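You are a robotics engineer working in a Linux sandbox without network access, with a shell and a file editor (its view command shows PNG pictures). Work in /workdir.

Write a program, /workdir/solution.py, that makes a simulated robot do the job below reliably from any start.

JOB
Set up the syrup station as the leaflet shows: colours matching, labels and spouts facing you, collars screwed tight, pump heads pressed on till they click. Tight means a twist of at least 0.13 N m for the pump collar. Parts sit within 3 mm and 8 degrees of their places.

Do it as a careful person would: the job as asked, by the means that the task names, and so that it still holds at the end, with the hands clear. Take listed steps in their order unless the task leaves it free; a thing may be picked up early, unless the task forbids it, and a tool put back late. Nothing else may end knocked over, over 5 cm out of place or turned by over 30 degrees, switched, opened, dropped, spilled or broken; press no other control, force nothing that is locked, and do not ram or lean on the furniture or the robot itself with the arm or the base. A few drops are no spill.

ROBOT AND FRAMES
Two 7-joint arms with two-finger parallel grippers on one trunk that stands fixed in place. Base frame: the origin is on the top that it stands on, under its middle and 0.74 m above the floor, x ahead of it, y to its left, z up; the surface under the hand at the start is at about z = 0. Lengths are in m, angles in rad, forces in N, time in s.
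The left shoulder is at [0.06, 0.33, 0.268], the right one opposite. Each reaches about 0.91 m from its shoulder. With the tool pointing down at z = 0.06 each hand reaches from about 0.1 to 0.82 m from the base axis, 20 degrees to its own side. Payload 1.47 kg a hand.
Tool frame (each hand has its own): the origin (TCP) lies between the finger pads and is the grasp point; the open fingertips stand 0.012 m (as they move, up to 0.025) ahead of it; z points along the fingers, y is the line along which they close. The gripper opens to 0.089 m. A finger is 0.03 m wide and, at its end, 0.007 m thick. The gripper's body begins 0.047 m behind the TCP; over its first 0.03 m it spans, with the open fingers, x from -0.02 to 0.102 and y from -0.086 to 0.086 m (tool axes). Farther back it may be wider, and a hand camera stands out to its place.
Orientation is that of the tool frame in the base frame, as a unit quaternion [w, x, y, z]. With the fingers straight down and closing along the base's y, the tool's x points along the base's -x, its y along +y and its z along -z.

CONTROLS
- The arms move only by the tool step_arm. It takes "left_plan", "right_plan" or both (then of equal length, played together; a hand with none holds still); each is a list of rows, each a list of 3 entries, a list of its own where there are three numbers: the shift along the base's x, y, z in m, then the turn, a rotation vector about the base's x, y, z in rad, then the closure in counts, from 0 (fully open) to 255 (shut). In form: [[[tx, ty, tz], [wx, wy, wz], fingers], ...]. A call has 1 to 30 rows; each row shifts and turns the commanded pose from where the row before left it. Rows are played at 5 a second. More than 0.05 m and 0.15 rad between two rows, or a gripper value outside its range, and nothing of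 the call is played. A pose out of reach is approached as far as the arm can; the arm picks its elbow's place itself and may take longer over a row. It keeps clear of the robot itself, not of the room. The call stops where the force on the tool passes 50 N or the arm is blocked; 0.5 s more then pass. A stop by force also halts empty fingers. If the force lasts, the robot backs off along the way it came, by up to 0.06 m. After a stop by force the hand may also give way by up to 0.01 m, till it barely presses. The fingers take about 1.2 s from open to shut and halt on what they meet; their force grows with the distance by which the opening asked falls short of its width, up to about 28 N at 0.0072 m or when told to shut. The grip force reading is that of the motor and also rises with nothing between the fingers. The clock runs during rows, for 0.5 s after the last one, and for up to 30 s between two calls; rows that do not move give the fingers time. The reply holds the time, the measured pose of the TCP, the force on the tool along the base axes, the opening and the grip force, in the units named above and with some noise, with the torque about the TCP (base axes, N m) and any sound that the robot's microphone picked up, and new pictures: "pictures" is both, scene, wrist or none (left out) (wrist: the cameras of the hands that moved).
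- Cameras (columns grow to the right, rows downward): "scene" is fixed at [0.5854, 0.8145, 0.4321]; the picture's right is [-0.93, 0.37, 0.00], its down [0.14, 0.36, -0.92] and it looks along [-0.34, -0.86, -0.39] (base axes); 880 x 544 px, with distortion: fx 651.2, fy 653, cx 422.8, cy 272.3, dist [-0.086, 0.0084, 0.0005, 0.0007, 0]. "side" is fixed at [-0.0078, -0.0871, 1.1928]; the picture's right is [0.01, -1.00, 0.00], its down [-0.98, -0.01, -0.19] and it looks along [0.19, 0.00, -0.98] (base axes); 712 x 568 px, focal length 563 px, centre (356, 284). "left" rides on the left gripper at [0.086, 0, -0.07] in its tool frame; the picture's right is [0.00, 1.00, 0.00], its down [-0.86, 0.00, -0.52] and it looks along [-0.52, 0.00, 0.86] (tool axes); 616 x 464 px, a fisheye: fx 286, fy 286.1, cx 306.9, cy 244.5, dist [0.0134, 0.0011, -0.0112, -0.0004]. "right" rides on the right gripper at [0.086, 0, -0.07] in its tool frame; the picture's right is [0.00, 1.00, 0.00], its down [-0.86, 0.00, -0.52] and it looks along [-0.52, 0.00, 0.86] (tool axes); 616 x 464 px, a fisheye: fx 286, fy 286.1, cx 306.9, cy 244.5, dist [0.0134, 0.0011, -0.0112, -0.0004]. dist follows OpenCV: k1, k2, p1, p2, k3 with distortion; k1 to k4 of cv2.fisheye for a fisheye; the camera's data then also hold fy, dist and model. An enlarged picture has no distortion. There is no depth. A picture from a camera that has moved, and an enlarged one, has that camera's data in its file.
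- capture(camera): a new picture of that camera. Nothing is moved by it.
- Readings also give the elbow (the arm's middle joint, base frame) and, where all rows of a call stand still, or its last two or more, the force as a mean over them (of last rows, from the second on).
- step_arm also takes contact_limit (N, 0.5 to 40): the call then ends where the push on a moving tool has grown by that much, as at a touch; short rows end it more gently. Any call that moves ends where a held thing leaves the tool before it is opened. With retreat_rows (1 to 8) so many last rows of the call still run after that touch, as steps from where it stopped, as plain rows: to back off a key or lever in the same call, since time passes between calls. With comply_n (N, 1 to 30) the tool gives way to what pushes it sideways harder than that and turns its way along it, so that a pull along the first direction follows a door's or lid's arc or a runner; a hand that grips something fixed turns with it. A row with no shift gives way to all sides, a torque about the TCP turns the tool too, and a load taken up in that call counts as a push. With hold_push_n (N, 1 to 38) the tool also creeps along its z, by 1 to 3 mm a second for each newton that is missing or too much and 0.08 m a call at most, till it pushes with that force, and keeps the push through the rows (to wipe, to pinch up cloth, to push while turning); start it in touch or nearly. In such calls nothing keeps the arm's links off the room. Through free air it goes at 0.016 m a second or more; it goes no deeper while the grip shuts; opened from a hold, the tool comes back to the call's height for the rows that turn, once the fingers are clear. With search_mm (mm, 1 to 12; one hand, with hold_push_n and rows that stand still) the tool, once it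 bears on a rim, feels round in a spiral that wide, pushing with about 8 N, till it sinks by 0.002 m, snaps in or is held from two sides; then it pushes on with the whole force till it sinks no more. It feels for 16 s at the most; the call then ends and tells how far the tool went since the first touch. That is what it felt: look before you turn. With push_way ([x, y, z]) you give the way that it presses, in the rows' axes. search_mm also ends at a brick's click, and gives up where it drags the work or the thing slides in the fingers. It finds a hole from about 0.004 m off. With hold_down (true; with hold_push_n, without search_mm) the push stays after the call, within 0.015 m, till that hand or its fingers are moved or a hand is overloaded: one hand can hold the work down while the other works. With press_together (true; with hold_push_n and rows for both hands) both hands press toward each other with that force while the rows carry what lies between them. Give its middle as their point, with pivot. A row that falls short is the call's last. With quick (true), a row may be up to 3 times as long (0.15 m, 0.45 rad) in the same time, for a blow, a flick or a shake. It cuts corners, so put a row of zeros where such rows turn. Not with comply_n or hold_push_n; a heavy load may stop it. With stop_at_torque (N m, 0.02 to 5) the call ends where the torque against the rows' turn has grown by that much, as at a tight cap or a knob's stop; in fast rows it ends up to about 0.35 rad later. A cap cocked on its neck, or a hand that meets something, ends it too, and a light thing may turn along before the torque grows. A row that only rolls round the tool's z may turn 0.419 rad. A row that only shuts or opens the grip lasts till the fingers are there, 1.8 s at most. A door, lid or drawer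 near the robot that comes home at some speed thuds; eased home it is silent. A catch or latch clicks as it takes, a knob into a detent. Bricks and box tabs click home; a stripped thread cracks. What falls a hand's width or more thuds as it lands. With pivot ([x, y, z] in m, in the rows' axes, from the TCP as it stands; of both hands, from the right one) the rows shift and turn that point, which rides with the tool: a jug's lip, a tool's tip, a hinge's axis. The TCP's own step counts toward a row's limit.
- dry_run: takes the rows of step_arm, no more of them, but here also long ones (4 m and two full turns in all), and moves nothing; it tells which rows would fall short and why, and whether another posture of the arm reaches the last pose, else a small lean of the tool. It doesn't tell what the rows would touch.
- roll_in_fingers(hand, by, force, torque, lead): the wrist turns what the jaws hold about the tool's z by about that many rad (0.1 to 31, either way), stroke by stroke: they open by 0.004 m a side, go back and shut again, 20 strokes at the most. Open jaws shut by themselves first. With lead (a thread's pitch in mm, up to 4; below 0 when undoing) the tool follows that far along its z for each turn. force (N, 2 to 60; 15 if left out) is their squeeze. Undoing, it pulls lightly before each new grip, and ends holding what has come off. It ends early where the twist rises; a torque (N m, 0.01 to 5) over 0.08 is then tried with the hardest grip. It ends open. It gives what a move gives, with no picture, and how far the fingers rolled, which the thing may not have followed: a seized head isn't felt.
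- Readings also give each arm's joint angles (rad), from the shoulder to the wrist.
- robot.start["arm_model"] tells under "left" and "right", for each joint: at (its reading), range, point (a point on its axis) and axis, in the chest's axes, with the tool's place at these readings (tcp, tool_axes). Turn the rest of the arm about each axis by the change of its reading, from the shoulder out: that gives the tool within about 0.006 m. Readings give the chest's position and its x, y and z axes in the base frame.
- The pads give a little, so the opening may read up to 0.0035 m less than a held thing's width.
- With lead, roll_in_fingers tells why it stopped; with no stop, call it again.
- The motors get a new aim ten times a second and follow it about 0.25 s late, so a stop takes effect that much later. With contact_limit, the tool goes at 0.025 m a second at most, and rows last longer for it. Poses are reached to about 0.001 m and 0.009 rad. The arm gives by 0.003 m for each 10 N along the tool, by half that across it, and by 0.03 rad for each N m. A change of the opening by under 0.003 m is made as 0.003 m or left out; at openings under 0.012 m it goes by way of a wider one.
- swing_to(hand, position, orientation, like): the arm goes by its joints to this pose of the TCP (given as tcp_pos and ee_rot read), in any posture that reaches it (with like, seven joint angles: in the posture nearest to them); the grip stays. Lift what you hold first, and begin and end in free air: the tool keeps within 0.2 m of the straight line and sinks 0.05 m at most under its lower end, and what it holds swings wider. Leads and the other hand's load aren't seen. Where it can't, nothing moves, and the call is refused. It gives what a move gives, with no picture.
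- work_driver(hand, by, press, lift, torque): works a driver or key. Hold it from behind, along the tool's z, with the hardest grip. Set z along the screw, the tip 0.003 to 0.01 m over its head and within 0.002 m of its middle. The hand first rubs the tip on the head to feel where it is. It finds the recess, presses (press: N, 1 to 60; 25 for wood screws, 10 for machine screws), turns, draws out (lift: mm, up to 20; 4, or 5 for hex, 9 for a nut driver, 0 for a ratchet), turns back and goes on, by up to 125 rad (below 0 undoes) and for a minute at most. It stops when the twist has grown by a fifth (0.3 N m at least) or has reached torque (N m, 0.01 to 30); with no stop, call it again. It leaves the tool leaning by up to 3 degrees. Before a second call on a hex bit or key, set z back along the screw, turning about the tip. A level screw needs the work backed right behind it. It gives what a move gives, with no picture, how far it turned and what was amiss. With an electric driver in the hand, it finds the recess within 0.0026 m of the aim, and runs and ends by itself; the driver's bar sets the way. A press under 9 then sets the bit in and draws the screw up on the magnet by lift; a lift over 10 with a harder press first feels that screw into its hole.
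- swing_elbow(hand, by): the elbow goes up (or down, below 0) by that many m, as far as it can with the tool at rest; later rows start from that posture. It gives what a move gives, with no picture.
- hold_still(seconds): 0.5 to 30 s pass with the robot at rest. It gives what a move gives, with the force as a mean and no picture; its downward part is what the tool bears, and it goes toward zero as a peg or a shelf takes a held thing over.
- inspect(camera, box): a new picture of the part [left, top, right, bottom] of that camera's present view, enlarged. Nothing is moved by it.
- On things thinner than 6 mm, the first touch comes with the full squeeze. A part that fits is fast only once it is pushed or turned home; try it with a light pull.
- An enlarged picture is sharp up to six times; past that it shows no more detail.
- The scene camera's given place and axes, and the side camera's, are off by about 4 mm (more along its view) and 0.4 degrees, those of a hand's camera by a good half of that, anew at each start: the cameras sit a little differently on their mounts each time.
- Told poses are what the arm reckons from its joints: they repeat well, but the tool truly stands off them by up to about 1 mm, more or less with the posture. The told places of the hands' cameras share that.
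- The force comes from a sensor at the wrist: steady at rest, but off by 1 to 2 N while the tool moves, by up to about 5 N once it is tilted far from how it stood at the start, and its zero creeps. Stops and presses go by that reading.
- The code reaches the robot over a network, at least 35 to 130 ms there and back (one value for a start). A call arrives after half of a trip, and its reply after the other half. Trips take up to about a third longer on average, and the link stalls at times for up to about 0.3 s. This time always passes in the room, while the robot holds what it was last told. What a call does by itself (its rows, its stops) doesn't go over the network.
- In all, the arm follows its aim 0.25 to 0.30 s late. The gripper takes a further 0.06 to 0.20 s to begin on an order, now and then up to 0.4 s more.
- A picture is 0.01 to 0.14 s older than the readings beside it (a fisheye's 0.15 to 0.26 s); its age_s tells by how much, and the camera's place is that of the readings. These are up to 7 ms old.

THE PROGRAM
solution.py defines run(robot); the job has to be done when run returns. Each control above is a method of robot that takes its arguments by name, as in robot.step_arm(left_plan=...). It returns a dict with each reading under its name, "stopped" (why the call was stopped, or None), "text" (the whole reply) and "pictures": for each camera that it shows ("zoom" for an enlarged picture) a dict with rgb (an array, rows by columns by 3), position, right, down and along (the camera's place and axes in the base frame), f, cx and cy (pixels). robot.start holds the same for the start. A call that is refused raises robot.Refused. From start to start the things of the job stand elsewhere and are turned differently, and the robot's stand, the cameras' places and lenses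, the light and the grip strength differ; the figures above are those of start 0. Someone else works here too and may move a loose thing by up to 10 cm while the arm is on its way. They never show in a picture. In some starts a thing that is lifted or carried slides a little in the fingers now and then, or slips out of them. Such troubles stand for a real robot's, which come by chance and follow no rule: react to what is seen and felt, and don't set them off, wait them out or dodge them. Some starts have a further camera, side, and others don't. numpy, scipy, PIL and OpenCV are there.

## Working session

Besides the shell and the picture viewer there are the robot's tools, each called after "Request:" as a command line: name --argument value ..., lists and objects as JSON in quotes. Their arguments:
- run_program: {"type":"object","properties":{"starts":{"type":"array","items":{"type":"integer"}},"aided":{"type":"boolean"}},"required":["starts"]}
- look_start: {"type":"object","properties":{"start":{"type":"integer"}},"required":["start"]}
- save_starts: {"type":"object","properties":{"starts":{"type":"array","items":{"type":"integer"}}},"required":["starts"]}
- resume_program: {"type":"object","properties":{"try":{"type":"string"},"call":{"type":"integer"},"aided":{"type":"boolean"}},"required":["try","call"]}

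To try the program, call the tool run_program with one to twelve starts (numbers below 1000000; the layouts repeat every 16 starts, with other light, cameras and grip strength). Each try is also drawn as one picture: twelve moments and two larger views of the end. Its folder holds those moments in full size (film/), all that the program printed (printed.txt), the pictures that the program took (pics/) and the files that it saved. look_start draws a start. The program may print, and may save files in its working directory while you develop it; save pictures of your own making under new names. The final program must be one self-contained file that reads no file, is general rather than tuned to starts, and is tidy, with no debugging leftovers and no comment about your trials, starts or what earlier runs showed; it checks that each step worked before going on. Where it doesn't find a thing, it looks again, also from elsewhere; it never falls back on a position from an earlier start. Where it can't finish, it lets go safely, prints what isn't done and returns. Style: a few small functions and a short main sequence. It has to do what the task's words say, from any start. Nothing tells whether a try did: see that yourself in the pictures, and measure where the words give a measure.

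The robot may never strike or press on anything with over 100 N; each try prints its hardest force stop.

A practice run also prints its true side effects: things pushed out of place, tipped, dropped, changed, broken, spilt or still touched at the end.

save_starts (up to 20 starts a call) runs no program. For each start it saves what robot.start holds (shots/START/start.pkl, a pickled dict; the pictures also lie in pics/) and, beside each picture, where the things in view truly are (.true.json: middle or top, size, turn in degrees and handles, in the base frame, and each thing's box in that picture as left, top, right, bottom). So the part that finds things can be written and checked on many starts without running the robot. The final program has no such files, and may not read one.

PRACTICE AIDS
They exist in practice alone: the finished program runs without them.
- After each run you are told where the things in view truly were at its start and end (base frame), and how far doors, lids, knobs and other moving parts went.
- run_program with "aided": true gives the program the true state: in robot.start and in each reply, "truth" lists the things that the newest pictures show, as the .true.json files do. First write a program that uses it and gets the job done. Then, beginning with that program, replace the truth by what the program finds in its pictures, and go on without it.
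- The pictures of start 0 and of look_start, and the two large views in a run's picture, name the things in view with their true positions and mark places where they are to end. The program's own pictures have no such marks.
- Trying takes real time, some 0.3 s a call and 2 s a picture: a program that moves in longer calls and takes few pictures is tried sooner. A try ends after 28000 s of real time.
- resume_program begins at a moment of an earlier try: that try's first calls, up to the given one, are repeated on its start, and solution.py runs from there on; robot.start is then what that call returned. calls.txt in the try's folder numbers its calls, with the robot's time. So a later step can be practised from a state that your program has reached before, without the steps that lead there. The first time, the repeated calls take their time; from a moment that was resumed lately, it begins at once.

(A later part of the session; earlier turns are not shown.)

```bash
cd /workdir && ls && wc -l src/*.py dev/*.py
```

```text
dev
pics
runs
shots
solution.py
src
start0
  140 src/1_geometry.py
  162 src/2_arm.py
   72 src/3_things.py
  193 src/4_view.py
  135 src/5_scene.py
  196 src/6_finding.py
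  123 src/7_plan.py
  160 src/8_handling.py
   64 src/9_main.py
    8 dev/common.py
   61 dev/data.py
   37 dev/fake.py
   37 dev/fitrack.py
   23 dev/lib0.py
   68 dev/lib1.py
   33 dev/mk_layouts.py
    1 dev/model14.py
   18 dev/plan.py
   10 dev/t_big.py
   16 dev/t_big2.py
   11 dev/t_fit.py
   15 dev/t_leaf.py
   46 dev/t_plan.py
   41 dev/t_shape.py
    5 dev/t_sheet.py
   26 dev/t_spots.py
   60 dev/t_survey.py
   12 dev/t_swing.py
   29 dev/viz.py
 1802 total
```

```bash
cd /workdir && cat src/1_geometry.py src/2_arm.py
```

```text
"""Sets up the syrup station: pan, grate, bottles, pumps, collars and heads, in the leaflet's order.

Poses are 4 x 4 matrices in the base frame. A part's own frame has its origin under its middle and,
once it is in its place, the rack's axes: x to the back, y to the left, z up.
"""
from collections import namedtuple
from contextlib import suppress
from functools import cache, cached_property
from itertools import islice, pairwise, product

import cv2
import numpy as np
from scipy.ndimage import gaussian_filter, maximum_filter
from scipy.spatial import ConvexHull
from scipy.spatial.transform import Rotation


class Failed(Exception):
    """A step did not work."""


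# ---------------------------------------------------------------- geometry

def pose(x=0.0, y=0.0, z=0.0, yaw=0.0, pitch=0.0, roll=0.0):
    T = np.eye(4)
    if yaw or pitch or roll:
        T[:3, :3] = Rotation.from_euler("ZYX", [yaw, pitch, roll]).as_matrix()
    T[:3, 3] = x, y, z
    return T


def nudge(step):
    """The pose that shifts by step[:3] and turns by the rotation vector step[3:]."""
    T = np.eye(4)
    T[:3, :3] = Rotation.from_rotvec(step[3:]).as_matrix()
    T[:3, 3] = step[:3]
    return T


def downward(x, y, z, yaw, pitch=0.0):
    """A tool pose with the fingers down and the camera looking along yaw; pitch tips the fingers that way."""
    return pose(x, y, z, yaw, np.pi - pitch)


def raised(T, height):
    return pose(z=height) @ T


def heading(T):
    return np.arctan2(T[1, 0], T[0, 0])


def apply(T, points):
    return points @ np.swapaxes(T[..., :3, :3], -1, -2) + T[..., None, :3, 3]


inverse = np.linalg.inv
norm = np.linalg.norm


def misfit(A, B, distance, angle):
    """Whether two poses lie further apart than this."""
    return norm(A[:3, 3] - B[:3, 3]) > distance or Rotation.from_matrix(A[:3, :3].T @ B[:3, :3]).magnitude() > angle


class Solid:
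    """A box between two corners (mm) with its upright edges rounded off. Its profile gives heights and insets there."""

    def __init__(self, low, high, radius=0, at=np.eye(4), profile=None):
        self.low, self.high, self.radius, self.at = np.array(low, float), np.array(high, float), radius, at
        self.profile = profile or [(low[2], 0), (high[2], 0)]
        self.half = (self.high - self.low) / 2000
        self.frame = at @ pose(*(self.low + self.high) / 2000)

    def moved(self, T):
        return Solid(self.low, self.high, self.radius, T @ self.at, self.profile)

    def local(self, points):
        return (points - self.frame[:3, 3]) @ self.frame[:3, :3]

    def distance(self, points):
        radius = self.radius / 1000
        x, y, z = np.moveaxis(np.abs(self.local(points)) - self.half + [radius, radius, 0], -1, 0)
        side = np.hypot(np.maximum(x, 0), np.maximum(y, 0)) + np.minimum(np.maximum(x, y), 0) - radius
        return np.hypot(np.maximum(side, 0), np.maximum(z, 0)) + np.minimum(np.maximum(side, z), 0)

    def hides(self, points, eye):
        """Which of the points lie in or behind it, seen from the eye."""
        start = self.local(eye)
        ray = self.local(points) - start + 1e-12
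        a, b = (-self.half - start) / ray, (self.half - start) / ray
        enter, leave = np.minimum(a, b).max(-1), np.maximum(a, b).min(-1)
        return (enter < leave) & (enter < 1) & (leave > 0)

    def ring(self, height, inset=0):
        """Points round it at this height (mm), anticlockwise and this far in from its sides."""
        radius = max(self.radius - inset, 0.01) / 1000
        angles = np.pi / 2 * (np.arange(4)[:, None] + np.linspace(0.02, 0.98, 12 if self.radius else 1)).ravel()
        ways = np.c_[np.cos(angles), np.sin(angles)]
        flat = np.sign(ways) * (self.half[:2] - inset / 1000 - radius) + radius * ways
        return apply(self.frame, np.c_[flat, np.full(len(flat), (height - self.low[2]) / 1000 - self.half[2])])

    def corners(self):
        return np.vstack([self.ring(*level) for level in self.profile])

    def skin(self, spacing=0.012):
        """Points spread over its surface."""
        axes = [np.linspace(-h, h, int(np.ceil(2 * h / spacing)) + 1) for h in self.half]
        grid = np.array(list(product(*axes)))
        grid = grid[np.isclose(np.abs(grid), self.half).any(1)]
        core = np.clip(grid[:, :2], self.radius / 1000 - self.half[:2], self.half[:2] - self.radius / 1000)
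        bulge = grid[:, :2] - core
        grid[:, :2] = core + bulge * np.minimum(1, self.radius / 1000 / (norm(bulge, axis=1, keepdims=True) + 1e-12))
        return apply(self.frame, grid)


def block(x, y, bottom, top, radius=0, at=np.eye(4), profile=None):
    return Solid((-x, -y, bottom), (x, y, top), radius, at, profile)


def cylinder(radius, bottom, top, at=np.eye(4), bevel=0):
    return block(radius, radius, bottom, top, radius, at, [(bottom, 0), (top - bevel, 0), (top, bevel)])


def gaps(clouds, solids, radii=0.0):
    """How far each cloud of points (or balls) keeps from each solid: a row for each cloud, 0.05 m at most."""
    low, high = clouds.min(1) - np.max(radii), clouds.max(1) + np.max(radii)
    table = np.full((len(clouds), len(solids)), 0.05)
    for column, solid in zip(table.T, solids):
        near = solid.distance((low + high) / 2) < norm(high - low, axis=1) / 2 + 0.05
        if near.any():
            column[near] = (solid.distance(clouds[near]) - radii).min(1)
    return np.minimum(table, 0.05)


def gap(points, solids):
    """The distance from each point to the nearest solid."""
    return np.min([solid.distance(points) for solid in solids], 0)




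# ---------------------------------------------------------------- arms

OPEN = 0.0888
SHOULDERS = {"left": np.array([0.06, 0.33]), "right": np.array([0.06, -0.33])}
MAST = [cylinder(48, 0, 90), Solid((-90, -28, 88), (78, 28, 115)), cylinder(20, 0, 900, pose(z=0.1, pitch=-0.25))]
COLUMNS = [cylinder(*size, pose(*at)) for at in SHOULDERS.values() for size in ((64, 0, 9), (50, 0, 170), (75, 170, 330))]
PLUGS = [Solid((-95, -30, 0), (-40, 30, 60), 10, pose(*at)) for at in SHOULDERS.values()]
TRUNK = MAST + COLUMNS + PLUGS


def fingertip(width):
    """How far the fingertips stand ahead of the TCP at this opening."""
    return np.interp(width, [0, 0.028, 0.052, 0.07, OPEN], [0.025, 0.0245, 0.022, 0.018, 0.012])


def hand_solids(width):
    """The gripper in the tool frame: four finger pieces, then linkage, body and camera."""
    w, tip = width * 500, fingertip(width) * 1000
    fingers = [Solid((-15, min(s * w, s * (w + thick)), tip - back), (15, max(s * w, s * (w + thick)), tip - front))
               for s in (-1, 1) for thick, back, front in ((7, 12.5, 0), (12.5, 52, 12.5))]
    links = [Solid((-12, min(s * w, s * (w + 28)), tip - 68), (12, max(s * w, s * (w + 28)), tip - 52)) for s in (-1, 1)]
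    return fingers + links + [Solid((-8, -55 - 0.7 * w, tip - 100), (8, 55 + 0.7 * w, tip - 68)),
                              Solid((-29, -52, -150), (29, 52, -47), 15), Solid((-60, -20, -135), (-29, 20, -88)),
                              Solid((29, -6, -140), (72, 6, -100)), Solid((72, -17, -107), (110, 17, -58))]


@cache
def hand_skin(width):
    return np.vstack([solid.skin(0.006 if index < 4 else 0.015) for index, solid in enumerate(hand_solids(width))])


class Arm:
    """One arm: its kinematics and its moves."""

    GIRTH = np.array([0.07] * 4 + [0.055] * 6 + [0.045] * 3)

    def __init__(self, robot, side):
        self.robot, self.side = robot, side
        model = {key: np.array(value) for key, value in robot.start["arm_model"][side].items()}
        self.zero, self.limits, self.axes = model["at"], model["range"], model["axis"]
        self.points = model["point"] + robot.start["chest position"]
        self.home = np.eye(4)
        self.home[:3] = np.c_[model["tool_axes"].T, model["tcp"] + robot.start["chest position"]]
        self.twists = np.zeros((7, 4, 4))
        self.twists[:, :3, :3] = np.cross(np.eye(3), self.axes[:, None])
        self.twists[:, :3, 3] = np.cross(self.points, self.axes)
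        self.closure, self.load, self.grasp, self.way_out = 0, None, None, None
        self.read(robot.start)
        self.aim = self.tool
        self.lens = robot.start["pictures"][side]
        self.mount = inverse(self.tool) @ camera_pose(self.lens)
        self.mount_error = np.eye(4)

    def forward(self, joints):
        """Tool poses, joint places and joint axes for rows of joint angles."""
        T, places, axes = np.tile(np.eye(4), (len(joints), 1, 1)), [], []
        for twist, point, axis, angle in zip(self.twists, self.points, self.axes, (joints - self.zero).T):
            places.append(T[:, :3, :3] @ point + T[:, :3, 3])
            axes.append(T[:, :3, :3] @ axis)
            angle = angle[:, None, None]
            T = T @ (np.eye(4) + np.sin(angle) * twist + (1 - np.cos(angle)) * (twist @ twist))
        return T @ self.home, np.stack(places, 1), np.stack(axes, 1)

    def posture(self, tools, swivel):
        """Rough joint angles for these tool poses, with the elbow up and swung aside by the swivel."""
        joints = np.tile([0, 0, swivel, 1.9, 0, 1.2, 0], (len(tools), 1))
        x, y = (tools[:, :2, 3] - SHOULDERS[self.side]).T
        joints[:, 0] = np.arctan2(y, x) * np.sign(self.axes[0, 2]) - swivel
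        turn = inverse(self.forward(joints)[0]) @ tools
        roll = np.arctan2(turn[:, 1, 0] - turn[:, 0, 1], turn[:, 0, 0] + turn[:, 1, 1])
        joints[:, 6] = roll * np.sign(self.axes[6] @ self.home[:3, 2])
        return joints

    def solve(self, tools, joints):
        """Joint angles for tool poses, near the given ones, and how far they keep from their ends (-1: out of reach)."""
        joints = joints.copy()
        for _ in range(20):
            T, places, axes = self.forward(joints)
            error = np.c_[tools[:, :3, 3] - T[:, :3, 3], 0.15 * np.cross(T[:, :3, :3], tools[:, :3, :3], axis=1).sum(2)]
            J = np.concatenate([np.cross(axes, T[:, None, :3, 3] - places), 0.3 * axes], 2)
            J[:, 2] = 0
            step = (J @ np.linalg.solve(J.swapaxes(1, 2) @ J + 1e-4 * np.eye(6), error[..., None]))[..., 0]
            joints += step / np.maximum(1, np.abs(step).max(1, keepdims=True) / 0.4)
        joints[:, 6] = (joints[:, 6] + np.pi) % (2 * np.pi) - np.pi
        slack = np.minimum(joints - self.limits[:, 0], self.limits[:, 1] - joints)
        slack[:, 3] = np.minimum(slack[:, 3], joints[:, 3] - 0.55)  # the elbow is straight a little below this
        return joints, np.where(norm(error, axis=1) < 3e-4, slack.min(1), -1)

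    def spine(self, joints):
        """Points along the upper arm, forearm and wrist; GIRTH holds the arm's radius at each."""
        T, places, _ = self.forward(joints)
        shoulder, elbow, wrist, bend = (places[:, k, None] for k in (1, 3, 5, 6))
        flange = apply(T, np.array([[0, 0, -0.17]]))
        return np.concatenate([shoulder + np.linspace(0.25, 1, 4)[:, None] * (elbow - shoulder),
                               elbow + np.linspace(1 / 6, 1, 6)[:, None] * (wrist - elbow),
                               flange + np.linspace(0, 1, 3)[:, None] * (bend - flange + 0.06 * -T[:, None, :3, 2])], 1)

    def hand(self):
        return [solid.moved(self.tool) for solid in hand_solids(self.width)]

    def links(self, joints):
        return [block(radius, radius, -radius, radius, radius, pose(*point))
                for point, radius in zip(self.spine(joints[None])[0], 1000 * self.GIRTH)]

    def link_gaps(self, joints, obstacles):
        """How far the links keep from each obstacle, for rows of joint angles."""
        return gaps(self.spine(joints)[:, 2:], obstacles, self.GIRTH[2:])

    def gaps(self, joints, skin, obstacles):
        """How far the links and these points on the tool keep from each obstacle, for rows of joint angles."""
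        return np.minimum(gaps(apply(self.forward(joints)[0], skin), obstacles), self.link_gaps(joints, obstacles))

    def read(self, reply):
        self.tool = np.eye(4)
        self.tool[:3, :3] = Rotation.from_quat(np.roll(reply[f"{self.side}_ee_rot"], -1)).as_matrix()
        self.tool[:3, 3] = reply[f"{self.side}_tcp_pos"]
        self.joints = np.array(reply[f"{self.side}_joint angles"])
        self.width = reply[f"{self.side}_gripper_width"]
        self.force = np.array(reply[f"{self.side}_contact_force"])
        if self.load:
            self.load.pose = self.tool @ self.grasp
        return reply

    def rows_between(self, start, target, step):
        shift = target[:3, 3] - start[:3, 3]
        spin = Rotation.from_matrix(target[:3, :3] @ start[:3, :3].T).as_rotvec()
        count = max(1, int(np.ceil(max(norm(shift), norm(spin) / 4) / step)))
        return [[(shift / count).tolist(), (spin / count).tolist(), self.closure]] * count

    def play(self, rows, **options):
        return self.read(self.robot.step_arm(**{f"{self.side}_plan": rows}, **options))

    def move(self, target, step=0.03, **options):
        """Goes straight to the pose, step metres a row. Tells whether it got there."""
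        rows = self.rows_between(self.aim, target, step)
        for first in range(0, len(rows), 30):
            reply = self.play(rows[first:first + 30], **options)
            if reply["stopped"] or "out of reach" in reply["text"]:
                self.aim = self.tool
                return False
        self.aim = target
        return True

    def swing(self, joints):
        target = self.forward(joints[None])[0][0]
        reply = self.read(self.robot.swing_to(
            hand=self.side, position=target[:3, 3].tolist(), like=joints.tolist(),
            orientation=np.roll(Rotation.from_matrix(target[:3, :3]).as_quat(), 1).tolist()))
        self.aim = self.tool if reply["stopped"] else target
        if reply["stopped"]:
            raise Failed(f"the {self.side} arm was stopped on its way: {reply['stopped']}")

    def jaws(self, width):
        self.closure = int(np.clip(round(255 * (1 - width / OPEN)), 0, 255))
        self.play([[[0, 0, 0], [0, 0, 0], self.closure]])

    def settle(self):
        self.read(self.robot.hold_still(seconds=0.5))
```

```bash
cd /workdir && cat src/3_things.py src/4_view.py
```

```text
# ---------------------------------------------------------------- the things of the job

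COLOURS = ("red", "green", "yellow")
POCKETS = [pose(0.0353, y, 0.010) for y in (0.088, 0, -0.088)]
RECESS = pose(-0.044, 0, 0.010)
HOLDERS = [pose(0.0655, y, 0.100) for y in (0.075, 0, -0.075)]
SHAPES = {
    "rack": [block(78, 140, 0, 16), Solid((-8, -140, 0), (78, 140, 42))],
    "stand": [block(87.5, 110, 0, 10), Solid((47, -110, 10), (84, 110, 100))]
    + [cylinder(3, 10, 19, pose(-0.031, y)) for y in (-0.075, 0, 0.075)],
    "leaflet": [block(1, 210, 8, 306, at=pose(-0.101, pitch=0.524)),
                Solid((-50, -210, 0), (97, 210, 85)), Solid((2, -210, 0), (70, 210, 175))],
    "pan": [block(1, 119.5, 0, 16, at=pose(x)) for x in (-0.0245, 0.0245)]
    + [block(25.5, 1, 0, 16, at=pose(y=y)) for y in (-0.1185, 0.1185)],
    "grate": [block(22, 116, 15, 20)] + [block(2, 116, 0, 20, at=pose(x)) for x in (-0.02, 0.02)],
    "bottle": [block(28, 28, 0, 103.5, 8, profile=[(0, 2), (2.5, 0), (86, 0), (92, 2), (103.5, 14.5)]), cylinder(13.3, 103.5, 122)],
    "pump": [cylinder(13.5, 0, 4), cylinder(9, 4, 18), cylinder(6.2, 18, 29), cylinder(4.5, 29, 39, bevel=0.6),
             cylinder(7.5, -40, 0), cylinder(3, -88, -40)],
    "collar": [cylinder(17.75, 0, 17, bevel=2.2)],
    "head": [cylinder(14, 14, 27, bevel=2), cylinder(7.5, 0, 14), cylinder(3.5, 12, 48, pose(z=0.0198, pitch=-np.pi / 2)),
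             cylinder(3.5, 0, 12.5, pose(-0.048, 0, 0.0198, pitch=-2.39))],
}
OUTLINED = {"rack": 2, "stand": 2, "leaflet": 1, "pan": 0, "grate": 3, "bottle": 1, "pump": 4, "collar": 1, "head": 4}
RIMS = {
    "rack": [block(29.1, 29.1, 0, 32, at=pocket) for pocket in POCKETS] + [block(27, 121.6, 0, 6, at=RECESS), SHAPES["rack"][1]],
    "pan": [block(25.5, 119.5, 0, 16, 3), block(23.5, 117.5, 0, 16, 3)],
    "grate": [block(18, 3, 0, 20, at=pose(y=y)) for y in np.linspace(-0.113, 0.113, 17)],
    "bottle": [cylinder(13.3, 0, 122), cylinder(9, 0, 122), block(13.3, 13.3, 0, 103.5, 3)],
    "pump": SHAPES["pump"][:4],
    "collar": [cylinder(9.7, 0, 17)],
    "head": [cylinder(12, 0, 27), cylinder(7.5, -1, 0, pose(roll=np.pi)), cylinder(4.5, -1, 0, pose(roll=np.pi))],
}
SYMMETRY = {"pan": 2, "grate": 2, "bottle": 4, "pump": 12, "collar": 12}
TONES = {"rack": "wood", "stand": "wood", "leaflet": "white", "pan": "lines", "grate": "dark", "pump": "white", "collar": "dark"}


class Thing:
    """A thing of the job. A part belongs at the pose seat in the frame of its base."""

    def __init__(self, kind, base=None, seat=None, colour=None):
        self.kind, self.base, self.seat, self.colour = kind, base, seat, colour
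        self.tone = colour or TONES[kind]
        self.pose, self.found, self.placed, self.done, self.setbacks = None, False, False, False, 0
        self.faces = []  # while a bottle's label is not known: the turns of the faces that may bear it

    def __str__(self):
        return f"{self.colour} {self.kind}" if self.colour else self.kind

    def solids(self):
        return [] if self.pose is None else [solid.moved(self.pose) for solid in SHAPES[self.kind]]

    def skin(self):
        return apply(self.pose, skin_of(self.kind))

    def goal(self):
        return self.base.pose @ self.seat

    def upright(self):
        return self.pose[2, 2] > 0.7


@cache
def skin_of(kind):
    return np.vstack([solid.skin() for solid in SHAPES[kind]])


def turns(kind):
    """The turns about its upright axis that leave a part the same."""
    count = 1 if kind == "bottle" else SYMMETRY.get(kind, 1)
    return [pose(yaw=yaw) for yaw in np.arange(count) * 2 * np.pi / count]


# ---------------------------------------------------------------- pictures

def camera_pose(picture):
    T = np.eye(4)
    T[:3] = np.array([picture[key] for key in ("right", "down", "along", "position")]).T
    return T


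class View:
    """A picture of a hand's camera, the camera's pose, and the solids that block its sight."""

    def __init__(self, picture, camera, blinds, mount=None):
        self.picture, self.camera, self.blinds = picture, camera, blinds
        self.mount = camera if mount is None else mount
        self.eye = camera[:3, 3]
        self.size = np.array(picture["rgb"].shape[1::-1])

    def project(self, points):
        lens, local = self.picture, (points - self.eye) @ self.camera[:3, :3]
        if lens.get("model") == "fisheye":
            reach = np.hypot(local[..., :1], local[..., 1:2]) + 1e-9
            angle = np.arctan2(reach, local[..., 2:])
            flat = local[..., :2] / reach * angle * np.polyval([*lens["dist"][::-1], 1], np.minimum(angle, 1.2) ** 2)
        else:
            flat = local[..., :2] / np.maximum(local[..., 2:], 1e-3)
        return flat * [lens["f"], lens.get("fy", lens["f"])] + [lens["cx"], lens["cy"]]

    def shows(self, points, others=()):
        """Which points lie inside the picture with nothing known in front of them."""
        pixels, rays = self.project(points), (points - self.eye) / norm(points - self.eye, axis=-1, keepdims=True)
        seen = ((pixels > 3) & (pixels < self.size - 3)).all(-1) & (rays @ self.mount[:3, 2] > 0.52)
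        for solid in [*self.blinds, *others]:
            centre = solid.frame[:3, 3] - self.eye
            near = seen & ((rays @ centre) ** 2 > centre @ centre - solid.half @ solid.half)
            if near.any():
                seen[near] = ~solid.hides(points[near], self.eye)
        return seen

    @cached_property
    def rgb(self):
        return cv2.GaussianBlur(self.picture["rgb"].astype(np.float32), (0, 0), 0.8)

    @cache
    def tone(self, name):
        """How much each pixel looks like this tone; 0.3 and more above the surroundings is a clear likeness."""
        red, green, blue = np.moveaxis(np.log(self.rgb + 8), 2, 0)
        warm, sallow = red - green - 0.18, green - blue - 0.19
        if name == "lines":
            return cv2.GaussianBlur(np.minimum(norm(np.gradient(green), axis=0) * 15, 1), (0, 0), 1)
        tones = {"red": warm - sallow, "green": np.minimum(-warm, sallow - warm), "yellow": sallow - 2 * np.abs(warm)}
        coloured = np.clip(np.max(list(tones.values()), 0) - 0.15, 0, 0.3)
        if name == "wood":
            return np.clip(2.5 * (warm + sallow), 0, 0.7) * (1 - coloured / 0.3)
        if name == "dark":
            return -np.maximum(red, green) - 2 * coloured
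        return 1.5 * blue - 0.5 * red if name == "white" else np.clip(tones[name] - 0.1, 0, 0.6)


def sample(image, pixels):
    return cv2.remap(image, (pixels - 0.5).astype(np.float32), None, cv2.INTER_LINEAR, borderMode=cv2.BORDER_REPLICATE)


def spots(view, thing, others):
    """Poses on the table at which the picture has this thing's tone and shape, with their contrast, the best first."""
    solids = SHAPES[thing.kind]
    size, height = norm(skin_of(thing.kind)[:, :2], axis=1).max(), skin_of(thing.kind)[:, 2].max()
    cell = np.clip(size / 20, 0.003, 0.01)
    square = lambda half: np.stack(np.meshgrid(*[cell * np.arange(-int(half / cell), int(half / cell) + 1)] * 2, 0), -1)[:, :, 0]
    table, patch = square(0.5) + view.eye * [1, 1, 0], square(size + 5 * cell)
    layers = {}
    for level in (0.1 * height, 0.8 * height):
        points = table + [0, 0, level]
        seen = view.shows(points, others) & (norm(table - view.eye, axis=2) < 0.66 + size)
        layers[level] = np.float32(np.dstack([seen * sample(view.tone(thing.tone), view.project(points)), seen]))
    yaws, contrasts = np.arange(0, 2 * np.pi / SYMMETRY.get(thing.kind, 1) - 0.1, 0.2), []
    for yaw in yaws:
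        gaps = {level: gap(apply(pose(z=level, yaw=-yaw), patch), solids) / cell for level in layers}
        means = []
        for low, high in ((-np.inf, 0.3), (1, 4)):
            kernels = {level: np.float32((low < gaps[level]) & (gaps[level] < high)) for level in layers}
            sums = sum(cv2.filter2D(layers[level], -1, kernels[level], borderType=cv2.BORDER_CONSTANT) for level in layers)
            shown = sums[..., 1] / sum(kernel.sum() for kernel in kernels.values())
            means.append((sums[..., 0] / (sums[..., 1] + 1e-3), shown))
        (inside, shown), (around, shown_around) = means
        contrasts.append((inside - around) * (shown > 0.6) * (shown_around > 0.35) * np.sqrt(np.abs(shown)))
    best, turn = np.max(contrasts, 0), np.argmax(contrasts, 0)
    peaks = np.argwhere((best == maximum_filter(best, int(size / cell) + 5)) & (best > 0.05))
    return sorted(((best[i, j], pose(*table[i, j], yaws[turn[i, j]])) for i, j in peaks), key=lambda spot: -spot[0])


def trace(polygon, eye, spacing):
    """Points round a closed polygon, evenly spaced as seen from the eye, and its direction at each."""
    sides, rays = np.roll(polygon, -1, 0) - polygon, polygon - eye
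    lengths = norm(np.cross(sides, rays), axis=1) / norm(rays, axis=1) + 1e-12
    stops = np.arange(spacing / 2, lengths.sum(), spacing)
    side = np.searchsorted(np.cumsum(lengths), stops)
    ways = sides[side] / lengths[side, None]
    return polygon[side] + ways * (stops - np.cumsum(lengths)[side] + lengths[side])[:, None], ways


def outline(view, kind, T, others):
    """Points on the lines that a thing at pose T shows, their pixels and normals, and which ones bound its silhouette."""
    solids = [solid.moved(T) for solid in SHAPES[kind]]
    spacing = max(norm(solids[0].half) / 30, 0.001)
    flatten = lambda points: (local := (points - view.eye) @ view.camera[:3, :3])[:, :2] / np.maximum(local[:, 2:], 0.01)
    clouds = [solid.corners() for solid in solids[:OUTLINED[kind]]]
    hulls = [ConvexHull(flatten(cloud), qhull_options="QJ") for cloud in clouds]
    lines = []
    for cloud, hull in zip(clouds, hulls):
        points, ways = trace(cloud[hull.vertices], view.eye, spacing)
        free = view.shows(points, solids[OUTLINED[kind]:] if kind == "bottle" else ())
        for other in hulls:
            free &= other is hull or (np.c_[flatten(points), free] @ other.equations.T).max(1) > -1e-4
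        lines.append((points[free], ways[free], free[free]))
    for rim in RIMS.get(kind, ()):
        points, ways = trace(rim.moved(T).ring(*rim.profile[-1]), view.eye, spacing)
        free = view.shows(points + 0.001 * (T @ rim.at)[:3, 2], solids)
        lines.append((points[free], ways[free], ~free[free]))
    points, ways, outer = (np.concatenate(column) for column in zip(*lines))
    seen = view.shows(points, others)
    pixels = view.project(points[seen])
    normals = (view.project((points + 1e-4 * ways)[seen]) - pixels)[:, ::-1] * [1, -1]
    return apply(inverse(T), points[seen]), pixels, normals / (norm(normals, axis=1, keepdims=True) + 1e-12), outer[seen]


def edge_strength(view, tone, pixels, normals, outer, span):
    """How clear an edge lies at each half pixel across the outline; a silhouette's edge has the tone on its inner side."""
    probes = pixels[:, None] + np.arange(-span - 3, span + 3.1, 0.5)[:, None] * normals[:, None]
    rgb, tone = sample(view.rgb, probes), sample(view.tone(tone), probes)
    change = norm(rgb[:, 8:-4] - rgb[:, 4:-8], axis=2) / (norm(rgb[:, 8:-4] + rgb[:, 4:-8], axis=2) / 2 + 20)
    return np.sqrt(change) * np.where(outer[:, None], np.clip((tone[:, :-12] - tone[:, 12:]) / 0.25, 0, 1), 1)


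def search(strength, slopes, scale):
    """The step that brings the most points onto edges, by rounds of ever closer random guesses."""
    random, middle = np.random.default_rng(0), strength.shape[1] // 2
    steps = np.zeros((1, len(slopes)))
    for size in np.geomspace(1, 0.04, 6):
        steps = random.choice(steps, 1500) + scale * size * random.normal(size=(1500, len(slopes)))
        blurred = gaussian_filter(np.clip(strength - 0.15, 0, 0.25), (0, 1 + size * middle / 12))
        score = blurred[np.arange(len(blurred)), np.clip(middle + 2 * steps @ slopes, 0, 2 * middle).round().astype(int)].mean(1)
        steps = steps[np.argsort(0.004 * (steps ** 2).sum(1) - score / (score.max() + 1e-9))[:30]]
    return steps[0]


def nearest_edges(strength):
    """The offset (pixels) of the edge that each point most likely belongs to, and how clear that edge is."""
    offsets, rows = (np.arange(strength.shape[1]) - strength.shape[1] // 2) / 2, np.arange(len(strength))
    peaks = (strength >= maximum_filter(strength, (1, 5))) * strength
    best = (peaks * np.exp(-(offsets / offsets[-1]) ** 2))[:, 1:-1].argmax(1) + 1
    before, at, after = (strength[rows, best + k] for k in (-1, 0, 1))
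    shift = np.clip((after - before) / (2 * at - before - after + 1e-6), -1, 1) / 4
    return offsets[best] + shift, np.clip((peaks[rows, best] - 0.15) / 0.15, 0, 1)


def fit(views, thing, start, freedom, others=(), pivot=None, slop=np.zeros(6)):
    """Moves a thing from its start pose till its outline lies on the pictures' edges.

    freedom is the scatter of its pose along and about the pivot's axes, slop that of the camera on its mount.
    Gives the pose, the share of its outline in view that was found, and the correction of the mount.
    """
    pivot = pose(*start[:3, 3]) if pivot is None else pivot
    scatter, state = np.r_[freedom, slop], np.zeros(12)
    near = max(1.0, 0.0007 * views[0].picture["f"] / norm(start[:3, 3] - views[0].eye))

    def posed(state, view):
        shift = view.mount @ inverse(nudge((state * scatter)[6:])) @ inverse(view.mount)
        return shift @ pivot @ nudge((state * scatter)[:6]) @ inverse(pivot) @ start

    def across(view):
        points, pixels, normals, outer = outline(view, thing.kind, posed(state, view), others)
        moved = np.array([view.project(apply(posed(state + 1e-3 * unit, view), points)) for unit in np.eye(12)])
        return pixels, normals, outer, ((moved - pixels) * normals).sum(2) / 1e-3

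    for scale, tolerance in ((1, 0), (0.25, 0), (0, 1.5 * near), (0, near), (0, 0.7 * near)):
        lines = [across(view) for view in views]
        slopes = np.hstack([line[3] for line in lines])
        if slopes.shape[1] < 12:
            return start, 0.0, np.eye(4)
        span = np.ceil(3 * scale * norm(slopes, axis=0).max() + 2 * tolerance + 1)
        strength = np.vstack([edge_strength(view, thing.tone, *line[:3], span) for view, line in zip(views, lines) if len(line[0])])
        if scale:
            state += search(strength, slopes, scale)
            continue
        (offsets, clear), step = nearest_edges(strength), np.zeros(12)
        for _ in range(4):
            weights = clear / (1 + ((offsets - step @ slopes) / tolerance) ** 2) ** 2 / tolerance ** 2 / 4
            step = np.linalg.solve(slopes * weights @ slopes.T + np.eye(12), slopes * weights @ offsets - state)
        state += step
    share = np.mean(clear * (np.abs(offsets - step @ slopes) < near))
    return pivot @ nudge((state * scatter)[:6]) @ inverse(pivot) @ start, share, nudge((state * scatter)[6:])
```

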